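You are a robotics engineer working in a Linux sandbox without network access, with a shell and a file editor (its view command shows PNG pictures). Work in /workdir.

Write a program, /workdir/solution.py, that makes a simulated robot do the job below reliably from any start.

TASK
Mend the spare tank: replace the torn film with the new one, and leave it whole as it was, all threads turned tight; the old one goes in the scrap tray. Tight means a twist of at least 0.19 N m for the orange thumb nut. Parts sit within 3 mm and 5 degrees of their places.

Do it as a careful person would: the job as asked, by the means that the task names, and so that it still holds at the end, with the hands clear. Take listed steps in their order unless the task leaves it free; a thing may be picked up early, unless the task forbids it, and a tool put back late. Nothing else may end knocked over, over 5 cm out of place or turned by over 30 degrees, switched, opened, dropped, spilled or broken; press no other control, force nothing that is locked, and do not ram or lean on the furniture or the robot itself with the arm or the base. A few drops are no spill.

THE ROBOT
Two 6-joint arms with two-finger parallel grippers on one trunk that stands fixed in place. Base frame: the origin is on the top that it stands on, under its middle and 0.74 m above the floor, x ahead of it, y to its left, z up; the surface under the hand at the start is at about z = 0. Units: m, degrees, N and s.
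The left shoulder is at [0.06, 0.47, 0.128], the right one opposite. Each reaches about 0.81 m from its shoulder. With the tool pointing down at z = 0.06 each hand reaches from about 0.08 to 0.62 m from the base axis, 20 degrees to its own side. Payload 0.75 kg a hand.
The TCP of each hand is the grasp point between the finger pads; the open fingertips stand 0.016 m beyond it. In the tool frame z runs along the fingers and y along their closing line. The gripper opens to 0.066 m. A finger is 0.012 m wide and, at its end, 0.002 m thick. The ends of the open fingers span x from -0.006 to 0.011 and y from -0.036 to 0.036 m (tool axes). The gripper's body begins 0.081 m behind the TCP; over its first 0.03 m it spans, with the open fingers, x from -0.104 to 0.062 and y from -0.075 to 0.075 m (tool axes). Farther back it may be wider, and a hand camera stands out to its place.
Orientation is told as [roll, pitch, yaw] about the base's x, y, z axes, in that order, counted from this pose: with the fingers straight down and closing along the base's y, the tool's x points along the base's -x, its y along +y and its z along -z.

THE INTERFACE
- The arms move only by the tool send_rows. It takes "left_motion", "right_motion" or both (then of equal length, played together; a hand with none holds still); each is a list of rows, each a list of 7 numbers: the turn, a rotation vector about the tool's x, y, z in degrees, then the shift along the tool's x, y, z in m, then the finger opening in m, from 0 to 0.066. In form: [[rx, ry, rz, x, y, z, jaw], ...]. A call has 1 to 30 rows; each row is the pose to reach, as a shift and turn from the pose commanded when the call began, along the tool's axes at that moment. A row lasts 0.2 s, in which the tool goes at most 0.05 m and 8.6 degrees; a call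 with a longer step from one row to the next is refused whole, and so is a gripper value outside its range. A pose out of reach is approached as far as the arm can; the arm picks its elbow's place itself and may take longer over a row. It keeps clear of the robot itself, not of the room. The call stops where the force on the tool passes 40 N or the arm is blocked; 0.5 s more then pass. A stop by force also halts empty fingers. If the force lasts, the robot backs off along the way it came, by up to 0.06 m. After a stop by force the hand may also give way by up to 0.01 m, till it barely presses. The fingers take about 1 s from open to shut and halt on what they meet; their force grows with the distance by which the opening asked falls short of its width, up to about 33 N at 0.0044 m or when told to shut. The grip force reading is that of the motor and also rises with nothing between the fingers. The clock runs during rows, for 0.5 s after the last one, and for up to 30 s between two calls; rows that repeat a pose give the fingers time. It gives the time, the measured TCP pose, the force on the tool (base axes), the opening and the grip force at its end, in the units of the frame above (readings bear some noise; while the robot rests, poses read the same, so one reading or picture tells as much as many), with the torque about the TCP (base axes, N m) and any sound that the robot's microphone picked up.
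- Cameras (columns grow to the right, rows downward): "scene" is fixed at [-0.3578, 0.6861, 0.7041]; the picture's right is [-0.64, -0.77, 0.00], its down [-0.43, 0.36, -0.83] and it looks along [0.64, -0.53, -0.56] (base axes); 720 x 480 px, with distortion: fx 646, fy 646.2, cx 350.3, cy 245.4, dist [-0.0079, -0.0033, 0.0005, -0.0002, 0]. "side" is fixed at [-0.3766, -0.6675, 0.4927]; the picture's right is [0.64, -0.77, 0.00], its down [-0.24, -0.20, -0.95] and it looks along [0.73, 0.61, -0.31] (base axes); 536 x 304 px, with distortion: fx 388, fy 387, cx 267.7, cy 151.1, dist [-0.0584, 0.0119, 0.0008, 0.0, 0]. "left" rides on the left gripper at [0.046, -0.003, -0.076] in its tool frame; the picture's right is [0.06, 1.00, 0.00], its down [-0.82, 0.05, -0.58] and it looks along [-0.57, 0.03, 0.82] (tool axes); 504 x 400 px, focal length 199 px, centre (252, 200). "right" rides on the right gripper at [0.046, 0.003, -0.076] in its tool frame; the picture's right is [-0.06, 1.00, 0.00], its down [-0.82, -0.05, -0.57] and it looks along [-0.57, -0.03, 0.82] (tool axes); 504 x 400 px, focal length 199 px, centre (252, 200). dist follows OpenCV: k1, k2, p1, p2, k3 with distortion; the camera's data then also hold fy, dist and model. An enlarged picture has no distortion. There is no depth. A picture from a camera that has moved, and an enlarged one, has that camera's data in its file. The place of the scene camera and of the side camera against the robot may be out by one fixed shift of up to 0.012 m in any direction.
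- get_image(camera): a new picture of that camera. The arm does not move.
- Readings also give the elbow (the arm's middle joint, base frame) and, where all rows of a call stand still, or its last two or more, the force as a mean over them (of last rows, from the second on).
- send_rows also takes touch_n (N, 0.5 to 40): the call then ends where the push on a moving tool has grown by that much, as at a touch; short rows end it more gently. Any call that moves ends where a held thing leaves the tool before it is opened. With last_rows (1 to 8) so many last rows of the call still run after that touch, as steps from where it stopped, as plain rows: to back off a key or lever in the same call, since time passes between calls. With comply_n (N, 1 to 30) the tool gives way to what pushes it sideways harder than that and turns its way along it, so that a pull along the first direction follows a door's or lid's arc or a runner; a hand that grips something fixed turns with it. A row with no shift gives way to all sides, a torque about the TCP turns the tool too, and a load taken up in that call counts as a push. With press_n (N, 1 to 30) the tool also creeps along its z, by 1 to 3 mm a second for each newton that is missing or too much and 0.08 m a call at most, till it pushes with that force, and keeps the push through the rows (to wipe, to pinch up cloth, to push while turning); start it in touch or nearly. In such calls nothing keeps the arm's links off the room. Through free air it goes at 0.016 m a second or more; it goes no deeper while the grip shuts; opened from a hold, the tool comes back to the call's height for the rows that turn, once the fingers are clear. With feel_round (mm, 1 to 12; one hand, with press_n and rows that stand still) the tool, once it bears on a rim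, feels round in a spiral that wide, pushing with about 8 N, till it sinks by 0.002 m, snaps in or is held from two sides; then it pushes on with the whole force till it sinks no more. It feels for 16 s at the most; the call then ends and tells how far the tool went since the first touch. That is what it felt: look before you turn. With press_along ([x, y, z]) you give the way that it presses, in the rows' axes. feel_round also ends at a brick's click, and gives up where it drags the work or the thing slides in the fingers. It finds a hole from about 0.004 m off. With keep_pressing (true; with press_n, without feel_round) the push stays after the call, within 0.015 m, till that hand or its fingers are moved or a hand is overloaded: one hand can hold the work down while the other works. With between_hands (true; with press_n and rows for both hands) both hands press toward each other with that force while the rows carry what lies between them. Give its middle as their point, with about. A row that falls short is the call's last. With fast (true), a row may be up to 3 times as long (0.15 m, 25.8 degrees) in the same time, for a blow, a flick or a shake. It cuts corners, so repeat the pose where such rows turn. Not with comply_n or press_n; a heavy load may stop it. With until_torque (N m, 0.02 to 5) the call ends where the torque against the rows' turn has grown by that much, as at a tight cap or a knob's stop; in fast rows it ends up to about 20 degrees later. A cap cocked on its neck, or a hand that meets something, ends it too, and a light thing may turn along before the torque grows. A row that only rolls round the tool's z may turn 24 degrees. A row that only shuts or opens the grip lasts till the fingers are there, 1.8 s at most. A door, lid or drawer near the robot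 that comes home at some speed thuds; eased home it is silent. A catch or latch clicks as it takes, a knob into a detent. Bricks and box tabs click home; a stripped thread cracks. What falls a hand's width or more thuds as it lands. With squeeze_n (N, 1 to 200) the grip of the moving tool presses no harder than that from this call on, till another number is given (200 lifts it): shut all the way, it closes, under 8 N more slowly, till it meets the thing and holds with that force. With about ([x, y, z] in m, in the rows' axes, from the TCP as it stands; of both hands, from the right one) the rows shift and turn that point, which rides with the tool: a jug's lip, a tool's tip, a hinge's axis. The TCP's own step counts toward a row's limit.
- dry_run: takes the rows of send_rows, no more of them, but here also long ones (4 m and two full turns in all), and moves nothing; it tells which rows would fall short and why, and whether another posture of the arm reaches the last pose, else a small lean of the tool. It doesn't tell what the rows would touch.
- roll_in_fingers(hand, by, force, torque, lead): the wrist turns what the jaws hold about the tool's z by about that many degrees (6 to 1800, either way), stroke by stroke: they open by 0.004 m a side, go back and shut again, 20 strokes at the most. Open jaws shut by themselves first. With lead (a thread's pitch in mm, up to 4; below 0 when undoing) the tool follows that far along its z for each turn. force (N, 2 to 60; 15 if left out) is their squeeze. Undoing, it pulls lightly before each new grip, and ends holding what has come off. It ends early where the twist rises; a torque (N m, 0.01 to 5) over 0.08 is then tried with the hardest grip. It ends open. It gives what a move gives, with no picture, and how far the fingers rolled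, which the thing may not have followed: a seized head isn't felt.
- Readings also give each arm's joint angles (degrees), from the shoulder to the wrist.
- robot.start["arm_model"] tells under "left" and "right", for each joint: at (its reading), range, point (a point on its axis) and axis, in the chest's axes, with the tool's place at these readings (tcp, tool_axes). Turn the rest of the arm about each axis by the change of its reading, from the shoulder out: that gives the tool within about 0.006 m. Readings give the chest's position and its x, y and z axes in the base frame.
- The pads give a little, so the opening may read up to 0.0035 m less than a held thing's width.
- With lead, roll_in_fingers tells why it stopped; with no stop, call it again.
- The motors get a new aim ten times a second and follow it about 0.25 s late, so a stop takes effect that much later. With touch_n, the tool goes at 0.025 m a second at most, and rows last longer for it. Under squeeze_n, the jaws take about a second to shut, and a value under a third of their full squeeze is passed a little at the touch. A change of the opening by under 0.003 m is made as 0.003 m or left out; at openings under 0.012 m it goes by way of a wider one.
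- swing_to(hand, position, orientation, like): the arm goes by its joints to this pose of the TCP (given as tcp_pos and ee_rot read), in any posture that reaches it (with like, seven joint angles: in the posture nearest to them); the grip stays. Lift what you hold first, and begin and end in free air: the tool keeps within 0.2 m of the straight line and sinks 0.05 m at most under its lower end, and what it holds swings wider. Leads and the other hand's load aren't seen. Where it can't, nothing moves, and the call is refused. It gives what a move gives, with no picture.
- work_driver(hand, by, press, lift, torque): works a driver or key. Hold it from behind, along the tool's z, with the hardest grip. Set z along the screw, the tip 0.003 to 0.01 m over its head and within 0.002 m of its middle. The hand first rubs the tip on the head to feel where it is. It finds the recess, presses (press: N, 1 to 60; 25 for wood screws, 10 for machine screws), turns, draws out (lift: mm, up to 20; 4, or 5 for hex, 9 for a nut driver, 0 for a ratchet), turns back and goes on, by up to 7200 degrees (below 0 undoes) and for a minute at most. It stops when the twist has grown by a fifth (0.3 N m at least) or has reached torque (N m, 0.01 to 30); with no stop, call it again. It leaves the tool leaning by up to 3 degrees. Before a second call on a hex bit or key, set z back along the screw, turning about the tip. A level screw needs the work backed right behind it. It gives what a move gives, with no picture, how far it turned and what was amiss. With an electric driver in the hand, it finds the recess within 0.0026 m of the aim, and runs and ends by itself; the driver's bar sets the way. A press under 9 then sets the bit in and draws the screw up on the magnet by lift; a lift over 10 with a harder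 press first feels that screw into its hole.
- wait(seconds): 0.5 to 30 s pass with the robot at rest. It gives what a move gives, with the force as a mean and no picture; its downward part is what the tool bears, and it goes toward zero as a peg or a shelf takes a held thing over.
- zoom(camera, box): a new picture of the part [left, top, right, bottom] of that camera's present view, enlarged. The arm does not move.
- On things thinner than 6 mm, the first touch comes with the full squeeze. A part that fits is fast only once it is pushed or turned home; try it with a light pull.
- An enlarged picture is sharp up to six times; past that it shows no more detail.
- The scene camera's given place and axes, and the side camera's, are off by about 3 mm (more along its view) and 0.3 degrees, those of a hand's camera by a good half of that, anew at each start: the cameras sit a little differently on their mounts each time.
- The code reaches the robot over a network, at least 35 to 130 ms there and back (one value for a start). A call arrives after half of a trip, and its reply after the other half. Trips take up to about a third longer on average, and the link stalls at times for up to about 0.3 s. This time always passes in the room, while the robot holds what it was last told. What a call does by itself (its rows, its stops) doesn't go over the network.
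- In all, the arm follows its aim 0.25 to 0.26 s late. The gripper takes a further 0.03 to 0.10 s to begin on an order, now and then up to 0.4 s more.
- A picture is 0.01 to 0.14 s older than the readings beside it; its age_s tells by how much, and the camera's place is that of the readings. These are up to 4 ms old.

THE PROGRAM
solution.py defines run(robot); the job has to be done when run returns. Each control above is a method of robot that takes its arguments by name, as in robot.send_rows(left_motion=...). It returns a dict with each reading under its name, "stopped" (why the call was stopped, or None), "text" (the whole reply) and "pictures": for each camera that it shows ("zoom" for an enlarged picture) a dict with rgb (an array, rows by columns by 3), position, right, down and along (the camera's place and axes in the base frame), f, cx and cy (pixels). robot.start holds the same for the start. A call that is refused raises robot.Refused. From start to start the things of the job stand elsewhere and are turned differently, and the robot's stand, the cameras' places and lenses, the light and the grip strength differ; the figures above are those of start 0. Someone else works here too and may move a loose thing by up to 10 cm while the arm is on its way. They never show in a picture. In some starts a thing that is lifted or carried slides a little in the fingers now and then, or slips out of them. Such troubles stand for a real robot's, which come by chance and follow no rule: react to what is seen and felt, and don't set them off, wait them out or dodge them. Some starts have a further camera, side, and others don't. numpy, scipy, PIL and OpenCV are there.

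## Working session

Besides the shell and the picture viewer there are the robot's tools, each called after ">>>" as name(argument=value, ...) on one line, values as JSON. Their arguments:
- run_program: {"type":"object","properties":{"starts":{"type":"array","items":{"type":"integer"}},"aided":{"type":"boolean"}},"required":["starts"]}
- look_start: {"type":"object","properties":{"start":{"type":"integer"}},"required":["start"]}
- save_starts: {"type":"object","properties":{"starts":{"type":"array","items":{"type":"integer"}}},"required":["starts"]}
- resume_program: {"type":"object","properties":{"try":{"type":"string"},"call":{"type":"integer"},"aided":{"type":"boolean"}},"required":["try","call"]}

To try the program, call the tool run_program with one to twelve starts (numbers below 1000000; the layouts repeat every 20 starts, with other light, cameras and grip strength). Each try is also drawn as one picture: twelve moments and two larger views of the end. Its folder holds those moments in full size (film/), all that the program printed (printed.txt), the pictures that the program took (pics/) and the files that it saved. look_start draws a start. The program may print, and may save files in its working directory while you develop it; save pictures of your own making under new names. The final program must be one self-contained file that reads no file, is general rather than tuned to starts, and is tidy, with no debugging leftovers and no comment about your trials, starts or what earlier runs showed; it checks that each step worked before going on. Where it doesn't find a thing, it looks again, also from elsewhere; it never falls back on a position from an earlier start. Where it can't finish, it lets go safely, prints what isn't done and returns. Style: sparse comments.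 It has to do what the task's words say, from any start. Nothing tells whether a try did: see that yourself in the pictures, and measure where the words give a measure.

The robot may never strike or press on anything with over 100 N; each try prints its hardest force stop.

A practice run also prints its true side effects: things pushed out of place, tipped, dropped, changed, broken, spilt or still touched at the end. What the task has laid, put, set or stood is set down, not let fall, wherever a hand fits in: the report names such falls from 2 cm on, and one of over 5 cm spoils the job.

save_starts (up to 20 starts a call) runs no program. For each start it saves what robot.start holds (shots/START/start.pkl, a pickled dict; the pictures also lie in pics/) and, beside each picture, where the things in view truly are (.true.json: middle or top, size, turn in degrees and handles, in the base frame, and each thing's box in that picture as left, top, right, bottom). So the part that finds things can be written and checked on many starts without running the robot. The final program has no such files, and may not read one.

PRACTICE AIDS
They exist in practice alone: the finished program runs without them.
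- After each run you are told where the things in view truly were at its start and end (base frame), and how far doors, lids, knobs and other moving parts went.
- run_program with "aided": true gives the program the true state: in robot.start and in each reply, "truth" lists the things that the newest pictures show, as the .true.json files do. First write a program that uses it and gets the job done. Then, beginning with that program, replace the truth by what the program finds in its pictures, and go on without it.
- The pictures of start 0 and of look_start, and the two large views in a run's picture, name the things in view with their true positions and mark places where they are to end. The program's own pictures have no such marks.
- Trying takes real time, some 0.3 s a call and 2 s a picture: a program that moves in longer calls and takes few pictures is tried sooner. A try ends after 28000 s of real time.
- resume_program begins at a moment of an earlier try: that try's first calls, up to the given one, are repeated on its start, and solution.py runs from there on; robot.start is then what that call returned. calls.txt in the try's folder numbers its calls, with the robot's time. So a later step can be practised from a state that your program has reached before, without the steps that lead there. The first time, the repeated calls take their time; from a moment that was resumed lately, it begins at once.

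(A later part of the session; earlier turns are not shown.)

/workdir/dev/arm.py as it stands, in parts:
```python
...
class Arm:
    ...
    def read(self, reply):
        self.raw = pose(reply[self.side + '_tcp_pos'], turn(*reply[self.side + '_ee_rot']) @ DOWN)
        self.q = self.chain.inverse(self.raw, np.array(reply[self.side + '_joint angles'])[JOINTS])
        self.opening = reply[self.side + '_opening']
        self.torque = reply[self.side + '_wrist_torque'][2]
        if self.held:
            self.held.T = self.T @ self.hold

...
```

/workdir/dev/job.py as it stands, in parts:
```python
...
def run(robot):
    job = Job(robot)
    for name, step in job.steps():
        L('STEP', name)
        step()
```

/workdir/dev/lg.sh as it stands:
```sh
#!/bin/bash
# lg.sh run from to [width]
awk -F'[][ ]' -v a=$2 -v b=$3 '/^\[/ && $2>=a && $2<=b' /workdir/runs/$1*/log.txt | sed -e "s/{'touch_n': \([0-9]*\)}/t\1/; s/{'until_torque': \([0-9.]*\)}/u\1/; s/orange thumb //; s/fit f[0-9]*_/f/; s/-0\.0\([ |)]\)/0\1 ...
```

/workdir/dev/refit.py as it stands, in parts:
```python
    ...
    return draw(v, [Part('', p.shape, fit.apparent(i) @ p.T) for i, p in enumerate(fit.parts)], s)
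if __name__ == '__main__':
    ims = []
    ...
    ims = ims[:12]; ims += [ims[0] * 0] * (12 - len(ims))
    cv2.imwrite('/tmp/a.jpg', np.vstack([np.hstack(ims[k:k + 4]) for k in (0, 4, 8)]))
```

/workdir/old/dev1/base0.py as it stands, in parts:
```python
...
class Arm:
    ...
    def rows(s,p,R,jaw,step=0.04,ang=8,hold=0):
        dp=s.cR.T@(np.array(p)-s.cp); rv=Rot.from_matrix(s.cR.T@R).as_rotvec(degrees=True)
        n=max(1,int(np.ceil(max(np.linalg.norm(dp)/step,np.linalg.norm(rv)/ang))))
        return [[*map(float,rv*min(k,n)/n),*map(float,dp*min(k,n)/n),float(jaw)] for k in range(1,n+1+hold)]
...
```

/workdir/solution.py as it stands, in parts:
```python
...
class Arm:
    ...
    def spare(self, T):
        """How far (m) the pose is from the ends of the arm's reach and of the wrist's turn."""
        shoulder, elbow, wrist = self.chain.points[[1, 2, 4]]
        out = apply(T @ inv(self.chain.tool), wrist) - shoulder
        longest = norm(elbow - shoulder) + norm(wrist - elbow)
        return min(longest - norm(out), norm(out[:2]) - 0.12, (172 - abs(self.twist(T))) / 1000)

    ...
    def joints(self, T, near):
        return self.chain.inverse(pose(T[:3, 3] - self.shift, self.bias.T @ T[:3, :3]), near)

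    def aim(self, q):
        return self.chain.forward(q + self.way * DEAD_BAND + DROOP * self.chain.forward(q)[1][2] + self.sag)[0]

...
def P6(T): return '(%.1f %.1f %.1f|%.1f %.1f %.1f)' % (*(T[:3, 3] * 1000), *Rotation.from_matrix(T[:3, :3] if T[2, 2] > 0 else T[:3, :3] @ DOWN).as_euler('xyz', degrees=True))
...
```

```bash
cd /workdir/runs; grep STEP 016_start59/log.txt | cut -c1-100; /workdir/dev/lg.sh 016_start59 225 395 200 | grep -v "candidates<find" | grep -v "settle<\|rise<\|travel<\|grip<\|release<" | head -130
```

```text
[0 0s] STEP finding the parts
[18 21s] STEP taking the nuts off
[151 422s] STEP taking the rim off
[186 463s] STEP taking the gasket off
[233 519s] STEP putting the torn film in the scrap tray
[289 606s] STEP laying the new film
[327 655s] STEP putting the gasket back
[379 718s] STEP putting the rim back
[225 511s] TRUTH red gasket (335 297 104 y-91 t3)
[226 511s] f082 candidates<confirm rim 324/415 (266.4 239.8 2.4|-1.2 0.1 -0.1) arm 
[226 511s] f083 candidates<confirm rim 26/274 (265.1 317.2 1.8|-0.4 -0.1 8.3) arm 
[226 511s] f084 candidates<confirm rim 27/576 (369.7 311.0 0.3|-0.1 -0.1 11.2) arm 
[227 513s] TRUTH red gasket (270 245 81 y-91 t1)
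[228 513s] f085 sight<set_down rim 192/454 (266.6 240.7 1.3|-0.4 -1.0 0.1) gask 173/190 (267.5 241.5 73.0|0.3 0.1 -0.5) arm [0.21 1.77 -2.3 0.49 -0.36 0.16]
[229 515s] TRUTH red gasket (267 243 38 y-92 t1)
[230 516s] send l 6 t5 [200.9 251.7 38. ] [-1.0 -0.2 -87.5] F [0.2 -0.6 -0.6] Tz 0.03 op 11.9 32.7 STOP row 4 lower<set_down
[230 516s] TRUTH red gasket (267 244 30 y-92 t1)
[231 517s] TRUTH red gasket (267 244 29 y-92 t0)
[233 519s] f086 sight<set_down stop 43/52 plat 23/69 torn 28/40 rim 58/135 (265.5 240.6 0.7|-0.1 -1.0 -0.3) gask 257/266 (264.8 240.4 20.0|0.1 0.1 -1.2) arm [-0.33 -1.03 3.27 -0.83 0.26 0.17]
[233 519s] STEP putting the torn film in the scrap tray
[244 539s] f102 candidates<confirm tray 33/172 (494.7 399.6 -0.7|-0.1 0 -90.7) arm 
[244 539s] f103 candidates<confirm tray 31/91 (504.6 295.9 0|0 0 -91.2) arm 
[244 539s] f104 candidates<confirm tray 0/47 arm 
[260 569s] f120 candidates<confirm tray 97/144 (494.0 359.6 1.0|-0.4 -0.7 -1.4) arm 
[260 569s] f121 candidates<confirm tray 28/134 (491.1 257.4 0|0 0 -1.4) arm 
[260 569s] f122 candidates<confirm tray 25/149 (496.9 481.5 0|0.1 0 -1.6) arm 
[262 572s] f123 sight<approach stop 21/111 plat 32/78 torn 257/268 arm [-1.65 3.81 0.68 -2.61 0.48 -0.37]
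[265 576s] f124 sight<approach stop 20/77 plat 34/81 torn 181/196 arm [0.93 -1.42 -0.26 -0.2 -0.01 0.16]
[266 578s] send l 9 t5 [339.8 111.7 29.7] [-2.8 3.1 2.8] F [0.0 1.3 1.4] Tz -0.01 op 27.8 0.1 lower<approach
[268 584s] send l 19 t8 [337.9 109.4 74.3] [-2.7 3.2 2.6] F [0.4 0.1 -2.5] Tz -0.01 op 12.0 33.1 slide<take
[268 584s] TRUTH torn film (338 12 66 y-90 t2)
[268 584s] TRUTH steel bottom plate (339 11 24 y-90 t0)
[269 584s] f125 sight<slide stop 73/74 plat 8/28 torn 177/187 (339.6 6.3 51.9|0.1 1.6 0.2) arm [0.48 -1.17 -0.43 -0.01 -0.2 0.22]
[270 586s] send l 4 t8 [340.2 109.9 78.5] [-2.9 1.6 3.0] F [2.2 -1.3 -1.2] Tz -0.02 op 12.0 33.2 slide<take
[270 586s] TRUTH torn film (341 12 71 y-90 t2)
[271 586s] f126 sight<slide stop 35/39 plat 18/30 torn 177/190 (342.1 7.8 56.8|-0.1 0.1 0.3) arm [-0.01 0.53 -0.09 0.09 -0.03 -0.03]
[272 587s] TRUTH torn film (340 13 83 y-89 t2)
[273 591s] TRUTH torn film (441 374 92 y-91 t1)
[274 591s] f127 sight<set_down tray 24/37 (493.4 366.1 1.2|-0.4 -0.8 0) torn 174/191 (441.3 362.4 84.2|-0.3 -0.4 -1.3) arm [-0.14 1.37 0.4 0.11 -0.03 0.15]
[279 595s] TRUTH torn film (429 286 106 y-90 t1)
[280 595s] f137 candidates<confirm tray 32/63 (466.0 391.9 1.5|-0.1 -0.2 0) arm 
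[280 595s] f138 candidates<confirm tray 0/26 arm 
[280 595s] f139 candidates<confirm tray 1/80 (514.6 487.6 0|0.0 0 -59.9) arm 
[281 597s] TRUTH torn film (466 402 79 y-90 t1)
[282 597s] f140 sight<set_down tray 0/24 torn 174/190 (467.0 390.8 70.4|0 0 0.1) arm [0. 0. 0. 0. 0. 0.]
[283 599s] TRUTH torn film (466 403 27 y-91 t1)
[284 600s] TRUTH torn film (465 403 25 y-91 t1)
[285 602s] send l 6 t5 [465.3 494. 30.9] [-2.9 1.5 2.8] F [0.0 -0.5 -0.5] Tz 0.01 op 11.9 33.5 STOP row 4 lower<set_down
[285 602s] TRUTH torn film (465 402 18 y-91 t1)
[285 602s] TRUTH scrap tray (465 382 15 y-90 t0)
[286 603s] send l 5 t5 [468.5 494.1 30.2] [-2.9 0.5 2.8] F [1.7 -0.5 3.5] Tz 0 op 11.9 32.9 lower<set_down
[286 603s] TRUTH torn film (468 402 17 y-91 t1)
[287 604s] TRUTH torn film (468 408 14 y-91 t0)
[287 604s] TRUTH scrap tray (465 389 15 y-90 t0)
[289 606s] f141 sight<set_down tray 6/29 (465.1 391.9 0.2|-0.4 0.1 0.4) torn 275/287 (468.4 393.7 4.0|0.0 -0.1 -0.5) arm [0.9 3.2 1.62 -0.06 -0.97 0.15]
[289 606s] STEP laying the new film
[293 614s] f142 sight<approach new 391/427 (252.8 -317.0 -2.3|0 -1.1 44.3) arm [0.44 -0.01 0.83 -0.37 -0.08 -0.16]
[298 619s] f143 sight<approach new 163/214 (252.6 -317.6 -2.7|-0.2 -1.0 44.2) arm [-0.48 -0.72 -0.28 -0.12 -0.08 -0.15]
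[303 624s] f144 sight<approach new 163/215 arm [0.06 0.01 0.07 0.05 -0.04 0.01]
[304 627s] send r 9 t5 [315.4 -386.5 22.5] [2.1 -0.4 46.2] F [0.2 0 1.0] Tz -0.02 op 27.6 0 lower<approach
[305 628s] send r 3 [315.1 -385.3 21.1] [2.2 -0.6 46.2] F [0.8 0.6 0.7] Tz -0.01 op 27.6 0 approach<bring
[306 630s] TRUTH new film (251 -319 10 y-46 t0)
[307 632s] send r 8 [314.5 -384.6 41.9] [1.9 -0.9 46.1] F [-0.1 -0.2 -2.0] Tz -0.01 op 11.9 33.1 take<bring
[307 632s] TRUTH new film (251 -319 31 y-46 t1)
[308 632s] f145 sight<take new 107/150 (252.1 -316.5 22.5|2.1 -0.5 43.8) arm [0. 0. 0. 0. 0. 0.]
[309 634s] TRUTH new film (252 -319 83 y-46 t1)
[310 637s] TRUTH new film (375 9 74 y-91 t3)
[311 638s] TRUTH new film (366 11 66 y-90 t3)
[312 638s] f146 sight<slip_on stop 25/26 plat 42/66 new 119/152 (366.5 9.3 59.9|0.0 -0.9 0.5) arm [-0.61 1. 0.86 0.05 0.02 0.87]
[313 638s] f147 sight<offsets stop 24/26 plat 42/66 new 119/155 (368.4 8.3 58.5|-0.4 -0.9 -0.3) arm [-0.1 0.02 -0.02 0.02 -0.07 0.06]
[313 638s] OFFSET [27.2 0.8 50.3 27.2 -0.2 51.7 28.8 -0.2 50.7 28.8 0.8 49.3]
[314 640s] TRUTH new film (340 10 61 y-89 t2)
[315 641s] TRUTH new film (339 10 61 y-89 t2)
[316 643s] TRUTH new film (339 10 60 y-90 t2)
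[317 644s] TRUTH new film (339 10 61 y-90 t2)
[318 644s] f148 sight<offsets stop 43/43 plat 22/32 new 146/164 (340.8 7.5 52.4|-0.5 -0.1 -0.1) arm [0.64 -0.35 -0.54 0.02 0.59 -0.16]
[318 644s] OFFSET [-0.6 0. 44.9 -0.6 -0.2 46.2 -0.3 -0.2 44.9 -0.3 0. 43.6]
[319 646s] send r 6 t5 [340.6 -83.9 63.6] [0.1 2.5 3.5] F [1.1 0.7 1.4] Tz -0.13 op 11.9 32.9 lower<is_on
[319 646s] TRUTH new film (339 11 49 y-89 t2)
[320 646s] f149 sight<offsets stop 42/46 plat 32/49 new 146/164 (341.2 8.4 40.1|-0.2 0.2 0.2) arm [0.09 0.3 0.07 0.11 -0.09 -0.07]
[320 646s] OFFSET [0.5 0.1 32.5 0.5 0.2 32.1 0.3 0.2 31.2 0.3 0.1 31.6]
[321 649s] send r 13 t8 [339.8 -84.2 33.6] [0.7 2.5 3.3] F [-0.7 0 1.4] Tz -0.07 op 11.9 33.2 slide<slip_on
[321 649s] TRUTH new film (339 10 20 y-90 t1)
[322 649s] f150 sight<slide stop 71/73 plat 11/18 new 126/137 (340.8 7.8 9.5|-0.7 1.1 0) arm [-0.06 0.06 0.04 -0.12 -0.11 -0.38]
[323 651s] send r 4 t5 [339.4 -84.5 31.4] [1.2 0.9 3.1] F [1.4 3.2 0.2] Tz -0.08 op 11.9 33.4 lower<slip_on
[323 651s] TRUTH new film (339 10 19 y-90 t1)
[324 652s] send r 3 t5 [339.5 -84.1 31.2] [1.2 1.2 3.1] F [-2.6 -3.2 1.5] Tz 0.02 op 11.9 32.5 lower<slip_on
[324 652s] TRUTH new film (339 11 19 y-90 t1)
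[325 653s] TRUTH new film (340 12 18 y-90 t0)
[327 655s] f151 sight<slip_on stop 68/68 plat 44/106 new 187/211 (340.6 9.3 8.2|0.2 0.2 0) arm [-0.01 -0.26 -0.11 -0.19 -0.06 0.03]
[327 655s] SEATED True [0.0748 -0.2102 0.2554 0.5404]
[327 655s] STEP putting the gasket back
[331 665s] f152 sight<approach stop 39/50 plat 39/68 new 20/23 rim 56/103 gask 273/279 (264.9 238.0 20.0|0.2 0.1 -1.2) arm [-0.81 -3.21 -1.82 2.63 0.75 -0.37]
[336 670s] f153 sight<approach stop 37/46 plat 48/69 new 15/16 rim 56/128 gask 240/248 (264.8 238.9 20.1|0.3 0.1 -1.2) arm [0.49 -0.03 0.35 0.22 -0.05 0.21]
[337 673s] send l 9 t5 [199.6 251.6 40.3] [-2.9 0.4 -88.1] F [-0.4 0.4 2.3] Tz 0 op 27.8 0.1 lower<approach
[338 674s] send l 3 [200.1 251.6 41.6] [-2.4 -0.1 -88.0] F [0.5 -1.7 0.4] Tz -0.04 op 27.8 0.1 approach<bring
[339 675s] TRUTH red gasket (266 244 29 y-92 t0)
[339 675s] TRUTH black tank rim (268 250 10 y-91 t0)
[340 678s] send l 8 [199.3 251.7 61.4] [-2.2 -0.1 -88.0] F [0.2 0.2 -2.3] Tz 0.04 op 11.9 33.0 take<bring
[340 678s] TRUTH red gasket (266 245 49 y-91 t0)
[341 678s] f154 sight<take rim 75/384 (265.8 240.6 0.5|-0.1 -1.0 -0.2) gask 154/170 (264.1 240.1 39.9|0.3 -0.2 -0.8) arm [0.78 -0.05 -0.94 -0.02 0.11 -0.03]
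[342 679s] TRUTH red gasket (267 245 79 y-91 t1)
[343 682s] TRUTH red gasket (338 -18 73 y-89 t0)
[344 684s] TRUTH red gasket (341 -13 69 y-89 t0)
[345 684s] f155 sight<slip_on stop 36/43 new 152/153 gask 182/190 (341.2 -17.6 58.7|0.2 -0.2 0.3) arm [-0.22 -1.06 0.09 0.13 0.4 -0.52]
[346 684s] f156 sight<offsets stop 37/43 new 151/152 gask 181/190 (341.6 -16.0 59.0|0.0 -0.7 0.8) arm [0.04 0.03 0.05 -0.01 0.03 -0.01]
[346 684s] OFFSET [2. -24.6 46.3 2. -23.4 47.5 0.2 -23.5 47.7 0.2 -24.6 46.5]
[347 686s] TRUTH red gasket (341 11 63 y-90 t0)
[348 687s] TRUTH red gasket (341 12 63 y-90 t1)
[349 688s] TRUTH red gasket (339 12 63 y-90 t0)
[350 689s] TRUTH red gasket (340 12 63 y-90 t1)
[351 689s] f157 sight<offsets stop 62/64 plat 5/9 new 164/173 gask 173/193 (340.5 8.4 53.3|-0.3 -0.2 0) arm [-0.4 -0.82 0. 0.02 -0.17 0.12]
[351 689s] OFFSET [-0. 1.3 41.6 -0. 0.9 41.6 0.6 0.9 40.7 0.6 1.3 40.7]
[352 690s] TRUTH red gasket (340 11 63 y-90 t1)
[353 691s] TRUTH red gasket (340 11 63 y-90 t0)
[355 694s] TRUTH red gasket (339 10 63 y-90 t0)
[356 694s] f158 sight<offsets stop 49/51 plat 5/7 new 164/177 gask 174/193 (339.8 7.2 52.5|-0.1 -0.1 0) arm [0.02 0.03 -0.36 0.03 -0.04 0.03]
[356 694s] OFFSET [-0.9 -0.7 40.9 -0.9 -0.9 41. -0.5 -0.9 40.8 -0.5 -0.7 40.7]
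[357 695s] TRUTH red gasket (340 12 62 y-90 t1)
[358 696s] TRUTH red gasket (339 11 61 y-90 t1)
[359 698s] TRUTH red gasket (340 11 63 y-90 t0)
[360 699s] TRUTH red gasket (339 10 63 y-90 t0)
[361 699s] f159 sight<offsets stop 50/51 plat 5/7 new 170/178 gask 177/197 (339.9 7.0 53.5|0.1 0 0.2) arm [-0.05 -0.15 0.02 0.03 -0.04 -0. ]
[361 699s] OFFSET [-0.4 -0.9 41.3 -0.4 -0.6 41.3 -0.8 -0.6 41.5 -0.8 -0.9 41.5]
[362 700s] TRUTH red gasket (341 10 63 y-90 t0)
[363 701s] TRUTH red gasket (340 10 62 y-90 t0)
[364 702s] TRUTH red gasket (339 10 63 y-90 t0)
[365 704s] TRUTH red gasket (341 11 64 y-90 t0)
[366 704s] TRUTH red gasket (342 11 64 y-90 t0)
[366 704s] f160 sight<offsets stop 67/67 plat 10/16 new 172/180 gask 172/192 (342.3 8.8 54.2|0.2 -0.1 0.1) arm [-0.12 -0.05 -0.02 0.01 -0.04 -0.01]
[366 704s] OFFSET [1.9 0.9 42. 1.9 0.9 42. 1.8 0.9 42.4 1.8 0.9 42.4]
[367 705s] TRUTH red gasket (339 10 64 y-90 t0)
[368 706s] TRUTH red gasket (340 11 64 y-90 t0)
[371 708s] f161 sight<offsets stop 63/64 plat 5/9 new 167/175 gask 172/193 (340.8 8.2 53.9|0.1 0 0.1) arm [-0.04 -0.13 -0.09 -0. -0.01 0.02]
[371 708s] OFFSET [0.3 0.4 41.9 0.3 0.4 41.9 0.3 0.4 42. 0.3 0.4 42. ]
[372 711s] send l 6 t5 [275.5 16.5 61.1] [-2.8 -0.2 -87.5] F [1.1 -0.6 0.9] Tz 0.08 op 11.9 32.9 lower<is_on
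[372 711s] TRUTH red gasket (339 10 50 y-90 t0)
[373 711s] f162 sight<offsets stop 42/43 plat 9/15 new 148/160 gask 171/195 (340.2 7.4 39.9|0.0 0.1 0.1) arm [0.61 0.37 -0.02 0.04 -0.01 0.09]
```

```bash
cd /workdir; cat > dev/fm.py <<'EOF'
import sys,glob,cv2,numpy as np
# fm.py run:fit ... -> /tmp/a.jpg
ims=[]
for a in sys.argv[1:]:
    if ':' in a: run,a=a.split(':')
    f=glob.glob('/workdir/runs/%s*/f*_%03d.jpg'%(run,int(a)))[0]; im=cv2.imread(f); k=min(600/im.shape[1],476/im.shape[0])
    im=cv2.resize(im,None,fx=k,fy=k,interpolation=cv2.INTER_AREA); im=cv2.copyMakeBorder(im,0,476-im.shape[0],0,600-im.shape[1],0)
    cv2.putText(im,run[-2:]+':'+a,(5,468),0,.7,(0,255,255),2); ims.append(im)
n=min(3,len(ims)); ims+=[ims[0]*0]*(-len(ims)%n)
cv2.imwrite('/tmp/a.jpg',np.vstack([np.hstack(ims[k:k+n]) for k in range(0,len(ims),n)]))
EOF
python3 dev/fm.py 016_start59:85 123 154 120 127 137; dev/lg.sh 016_start40 205 243 150 | grep "fit\| f[0-9]" | grep -v " [0-9]/\|find tray [0-9][0-9]*/1[0-9][0-9]" | head -30; grep -A3 REFUSED runs/016_start5*/log.txt | cut -c1-330 | grep -v Trace; grep -B1 -A1 "line.*in \(slide\|travel\|take\|approach\|slip_on\|confirm\|find\|rise\)" runs/016_start5*/log.txt | grep "File" | cut -c1-100
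```

```text
[214 490s] f092 candidates<find tray 31/69 (46.0 -433.9 -1.0|0.3 -0.4 47.3) arm 
[218 502s] f094 candidates<find tray 30/95 (263.9 65.9 0.8|0.2 0.1 0.1) arm 
[221 510s] f096 candidates<confirm tray 83/131 (372.4 435.9 -2.9|1.1 1.0 0.7) arm 
[221 510s] f097 candidates<confirm tray 22/100 (331.8 551.5 -1.3|-0.3 0.1 -90.5) arm 
[223 514s] f099 sight<approach stop 85/98 plat 47/81 torn 238/316 arm [-0.58 0.5 -2.2 0.69 0.04 0.11]
[228 519s] f100 sight<approach stop 63/66 plat 57/80 torn 125/179 arm [-0.36 -0.3 0.18 -0.07 0. -0.11]
[233 529s] f101 sight<slide stop 39/43 plat 14/30 torn 120/182 (243.7 61.7 57.7|-0.3 1.2 0) arm [-0.32 0.5 0.47 0.01 -0. 0.13]
[237 536s] f102 sight<set_down tray 11/24 (368.7 433.7 -3.5|0.9 1.1 1.9) torn 129/181 (321.1 435.8 84.4|1.7 1.6 0.7) arm [-0.78 -0.48 -1.09 -0.02 0.19
[241 536s] f105 candidates<find tray 11/89 (394.4 280.3 0.4|0.1 -0.1 17.3) arm 
[241 536s] f107 candidates<find tray 13/86 (300.0 422.0 0.2|0.0 0 -35.5) arm 
runs/016_start53/log.txt:[242 562s] REFUSED send_rows row 1 steps farther than a row can; nothing moved {'left_motion': [[0.09743266287009142 -1.876940378028147 -25.719476892487513 0.2018010635172709 0.034836178521201806 0.01721131138166454 0.066] [-0.05381735127293445 -2.5636170526005935 -24.135310895676316 0.17458329191162253 
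runs/016_start53/log.txt- File "solution.py" line 1467 in run
runs/016_start53/log.txt- try: _run(spy)
--
runs/016_start59/log.txt:[395 741s] REFUSED send_rows row 1 steps farther than a row can; nothing moved {'left_motion': [[-0.9413866834021032 -1.496261991171141 -0.49592697869361607 0.5769770018711083 -0.023902421834936183 -0.0422474763030819 0.0] [-1.085064707515009 -1.6830164399210548 -0.34894792037782263 0.6305344243988249 -0
runs/016_start59/log.txt- File "solution.py" line 1467 in run
runs/016_start59/log.txt- try: _run(spy)
runs/016_start53/log.txt: File "solution.py" line 1031 in find
runs/016_start53/log.txt: File "solution.py" line 1046 in confirm
runs/016_start53/log.txt: File "solution.py" line 901 in travel
runs/016_start59/log.txt: File "solution.py" line 1222 in slip_on
```

View /tmp/a.jpg

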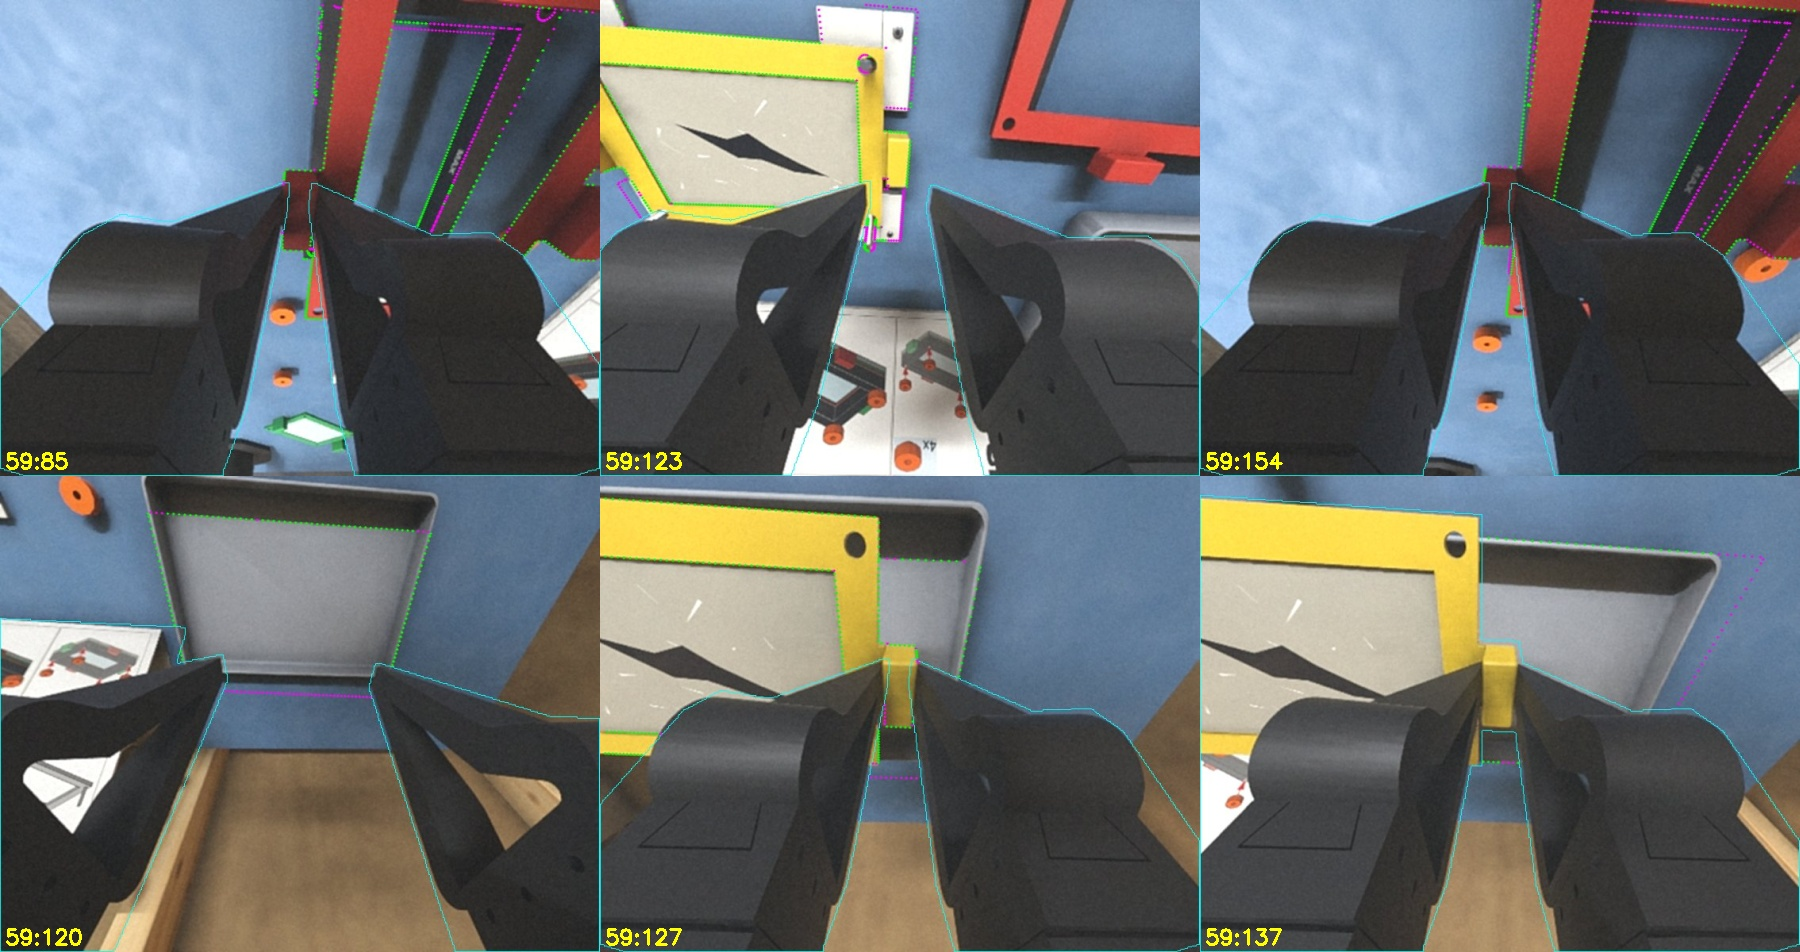

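```bash
cd /workdir; dev/lg.sh 016_start59 384 395 210 | grep -v TRUTH; grep REFUSED runs/016_start59/log.txt | python3 -c "
import sys,re
s=sys.stdin.read(); rows=re.findall(r'\[([-\d.e ]+)\]',s)[1:]
for r in rows[:12]: print([round(float(x),3) for x in r.split()])"; dev/lg.sh 016_start53 232 242 210 | grep -v "TRUTH\|candidates<find"; grep -A30 Traceback runs/016_start5*/log.txt | grep "File" | sed 's/.*in //' | tr '\n' ' '
```

```text
[384 726s] send l 3 [218.4 279.1 47.2] [-1.9 -0.5 -87.5] F [0.1 1.0 -0.8] Tz 0.01 op 31.0 0.2 settle<approach
[385 728s] send l 3 [218.5 279.6 44.5] [-2.3 -0.1 -87.3] F [-1.6 0.9 1.0] Tz -0.02 op 31.0 0.1 settle<approach
[386 729s] send l 3 [218.5 279.5 46.5] [-2.1 -0.3 -87.3] F [0.6 0.1 -2.1] Tz -0.01 op 31.0 0 settle<approach
[387 729s] f166 sight<approach stop 62/76 plat 53/65 new 27/34 gask 102/123 rim 386/600 (267.3 248.5 0.9|0.1 -0.7 -0.2) arm [0.7 0.25 -0.08 0.13 -0.18 0.49]
[388 732s] send l 9 t5 [219.6 280. 17.9] [-2.1 -0.1 -86.6] F [0.8 0 2.3] Tz -0.02 op 31.0 0.2 lower<approach
[389 733s] send l 3 [219.4 278.9 22.7] [-1.9 -0.5 -86.8] F [0.0 0 -0.7] Tz 0 op 31.0 0 approach<bring
[390 735s] send l 2 [219.4 278.9 23.1] [-1.9 -0.4 -87.1] F [-0.4 0.9 0.0] Tz 0.02 op 14.6 32.6 grip<take
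[391 737s] send l 8 [216.6 281. 41.1] [-2.3 -0.2 -87.2] F [-0.1 -0.3 -5.6] Tz -0.04 op 14.6 32.9 take<bring
[392 737s] f167 sight<take stop 32/35 plat 57/63 gask 32/34 rim 302/445 (264.7 251.4 18.8|0.5 -0.4 -0.1) arm [0.34 -0.34 0.02 0.03 -0.1 0.02]
[393 739s] send l 6 [214.6 281.1 92.2] [-2.8 0.1 -87.5] F [-0.7 -0.3 -5.8] Tz 0.02 op 14.6 32.8 rise<travel
[394 741s] send l 12 [304.9 -61.4 66.8] [-2.9 0.2 -86.7] F [-1.0 1.8 -3.0] Tz -0.02 op 14.6 32.8 travel<slip_on
[395 741s] REFUSED send_rows row 1 steps farther than a row can; nothing moved {'left_motion': [[-0.9413866834021032 -1.496261991171141 -0.49592697869361607 0.5769770018711083 -0.023902421834936183 -0.042247476
[395 741s] Traceback (most recent call last):
[395 741s] real time 813 cpu 42
[-1.085, -1.683, -0.349, 0.631, -0.03, -0.05, 0.0]
[-0.987, -1.873, -0.302, 0.659, -0.034, -0.055, 0.0]
[-1.024, -1.919, -0.27, 0.673, -0.036, -0.057, 0.0]
[-1.039, -1.938, -0.257, 0.678, -0.036, -0.058, 0.0]
[232 544s] send r 19 [58.7 -241. 289.2] [0.7 -0.5 88.9] F [0.9 -1.2 -1.2] Tz -0.06 op 66.0 0 travel<lookouts
[234 549s] send r 19 [199.8 -350.2 232.9] [1.9 0.8 -1.1] F [0.6 -0.7 1.7] Tz 0.02 op 66.0 0 travel<park
[235 552s] send l 12 [403.3 541.7 228.6] [-0.2 3.7 2.0] F [-2.6 -0.7 -1.3] Tz 0.05 op 66.0 0 travel<confirm
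[236 552s] f105 candidates<confirm tray 31/167 (461.5 524.2 -0.2|-0.1 0 -91.9) arm 
[236 552s] f106 candidates<confirm tray 62/137 (418.5 426.3 1.2|0.2 -0.3 -1.9) arm 
[236 552s] f107 candidates<confirm tray 0/96 arm 
[237 556s] send l 14 [75.1 606.4 234.6] [1.1 2.6 4.6] F [1.3 0.4 0.5] Tz 0.04 op 66.0 0.1 travel<confirm
[238 556s] f108 candidates<confirm tray 1/132 (87.5 492.1 -0.1|0.0 0 -47.9) arm 
[238 556s] f109 candidates<confirm tray 4/85 (-18.1 527.9 -0.1|0.0 -0.1 47.6) arm 
[239 560s] send l 11 [67.2 625.6 259.2] [-2.4 1.3 -41.1] F [0.7 -0.9 -1.6] Tz 0.02 op 66.0 0.1 travel<lookouts
[240 562s] send l 16 [63.7 471.4 271.5] [-2.7 0.7 -59.2] F [0.5 1.1 -0.6] Tz -0.05 op 66.0 0 travel<lookouts
[242 562s] REFUSED send_rows row 1 steps farther than a row can; nothing moved {'left_motion': [[0.09743266287009142 -1.876940378028147 -25.719476892487513 0.2018010635172709 0.034836178521201806 0.017211311381
[242 562s] Traceback (most recent call last):
[242 562s] real time 645 cpu 29
run run scrap_film find confirm travel move follow send call call run run <lambda> bring slip_on settle move follow send call call _answer 
```

```bash
cd /workdir; cat > dev/replay.py <<'EOF'
import sys, os, pickle
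def replay(run, n, source=None):
    """Runs the program on the recorded replies; gives its globals and the frames at call n + 1."""
    os.makedirs('/tmp/replay', exist_ok=True); os.chdir('/tmp/replay')
    if os.path.exists('log.txt'): os.remove('log.txt')
    g = {'__name__': 'sol'}; exec(compile(open(source or '/workdir/runs/%s/solution.py' % run).read(), 'sol', 'exec'), g); g['RESUME'] = (run, n)
    frames = {}
    class End(BaseException): pass
    class Fake:
        start = {}; Refused = KeyError
        def __getattr__(self, name):
            def call(**kw):
                f = sys._getframe()
                while f: frames.setdefault(f.f_code.co_name, dict(f.f_locals)); f = f.f_back
                raise End()
            return call
    try: g['run'](Fake())
    except End: pass
    return g, frames
EOF
cat > dev/t10.py <<'EOF'
import sys; sys.path.insert(0,'/workdir/dev')
from replay import *
import numpy as np
g,F=replay('016_start59',393)
arm=F['follow']['self']; P6=g['P6']
print('T',P6(arm.T),'cmd',P6(arm.command),'q',arm.q,'sag',arm.sag, 'range',arm.chain.range.tolist())
q=arm.q
for T in F['follow']['path']:
    q=arm.joints(T,q); print(P6(T),q.round(1),P6(arm.aim(q)),round(arm.spare(T),3))
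EOF
python3 dev/t10.py
```

```text
T (213.5 276.5 93.3|-0.2 0.5 -90.9) cmd (223.3 279.0 108.9|-0.8 -1.8 -86.3) q [ 48.9763 -13.8405 132.0574   2.3415  63.659  -39.64  ] sag [-1.0318  0.4446  0.4216 -0.1475 -0.9166  0.2185] range [[-175.0, 175.0], [-104.0, 70.0], [2.0, 178.0], [-175.0, 175.0], [-105.0, 126.0], [-175.0, 175.0]]
(221.4 248.8 93.2|-0.2 0.4 -90.9) [ 51.5  -8.9 127.2   2.5  63.4 -37.2] (229.5 250.6 92.9|-2.1 -0.8 -86.3) 0.135
(229.3 221.2 93.0|-0.2 0.3 -90.9) [ 53.5  -4.1 122.    2.6  63.7 -35.1] (237.6 222.9 92.9|-2.1 -1.0 -86.2) 0.137
(237.2 193.5 92.8|-0.1 0.3 -90.8) [ 55.3   0.6 116.4   2.6  64.4 -33.3] (245.8 195.2 93.1|-2.0 -1.1 -86.2) 0.139
(245.1 165.9 92.7|-0.1 0.2 -90.8) [ 56.8   5.2 110.5   2.7  65.5 -31.7] (253.9 167.6 93.4|-2.0 -1.3 -86.1) 0.14
(253.0 138.2 92.5|-0.1 0.1 -90.7) [ 58.    9.9 104.2   2.7  67.1 -30.4] (262.0 139.9 93.7|-2.0 -1.5 -86.1) 0.141
(260.9 110.6 92.4|-0.1 0.0 -90.7) [ 59.1  14.6  97.4   2.7  69.  -29.1] (270.2 112.3 94.1|-1.9 -1.6 -86.0) 0.142
(268.8 83.0 92.2|-0.1 -0.0 -90.7) [ 60.1  19.5  90.    2.7  71.4 -28. ] (278.3 84.7 94.6|-1.9 -1.8 -86.0) 0.136
(276.7 55.3 92.0|-0.0 -0.1 -90.6) [ 60.9  24.6  81.9   2.7  74.2 -27. ] (286.4 57.2 95.2|-1.8 -2.0 -85.9) 0.11
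(284.6 27.7 91.9|-0.0 -0.2 -90.6) [ 61.7  30.2  72.8   2.6  77.7 -26.1] (294.6 29.7 95.9|-1.8 -2.1 -85.9) 0.084
(289.0 12.5 91.8|-0.0 -0.2 -90.5) [ 62.1  33.4  67.2   2.6  80.  -25.5] (299.0 14.6 96.3|-1.8 -2.2 -85.9) 0.069
(291.0 5.6 91.7|0.0 -0.2 -90.5) [ 62.2  35.   64.5   2.6  81.1 -25.3] (301.0 7.7 96.5|-1.8 -2.3 -85.9) 0.063
(291.7 2.8 91.7|0.0 -0.3 -90.5) [ 62.3  35.7  63.3   2.6  81.6 -25.2] (301.8 5.0 96.6|-1.8 -2.3 -85.9) 0.06
```

```bash
cd /workdir; ls; ls dev; wc -l dev/*.py; cat dev/build.sh
```

```text
__pycache__
dev
old
pics
runs
shots
solution.py
start0
tab.py
arm.py
bench.py
build.sh
debug.py
exp6.py
exp7.py
exp8.py
fm.py
hand.py
job.py
lg.sh
mont.py
parts.py
refit.py
replay.py
room.py
t1.py
t10.py
t2.py
t3.py
t4.py
t5.py
t6.py
t9.py
tools.py
vision.py
  231 dev/arm.py
  211 dev/bench.py
  101 dev/debug.py
   13 dev/exp6.py
   14 dev/exp7.py
   47 dev/exp8.py
   10 dev/fm.py
   35 dev/hand.py
  319 dev/job.py
   14 dev/mont.py
   46 dev/parts.py
   41 dev/refit.py
   19 dev/replay.py
   85 dev/room.py
   33 dev/t1.py
    9 dev/t10.py
   27 dev/t2.py
   12 dev/t3.py
   27 dev/t4.py
    8 dev/t5.py
   19 dev/t6.py
   25 dev/t9.py
   53 dev/tools.py
  445 dev/vision.py
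 1844 total
#!/bin/bash
# [RESUME="'dir',n"] build.sh main.py : dev build with hooks
cd /workdir/dev; cat vision.py parts.py hand.py arm.py room.py bench.py job.py "$@" debug.py > ../solution.py; echo "RESUME = ($RESUME)" >> ../solution.py; python3 -m py_compile ../solution.py
```

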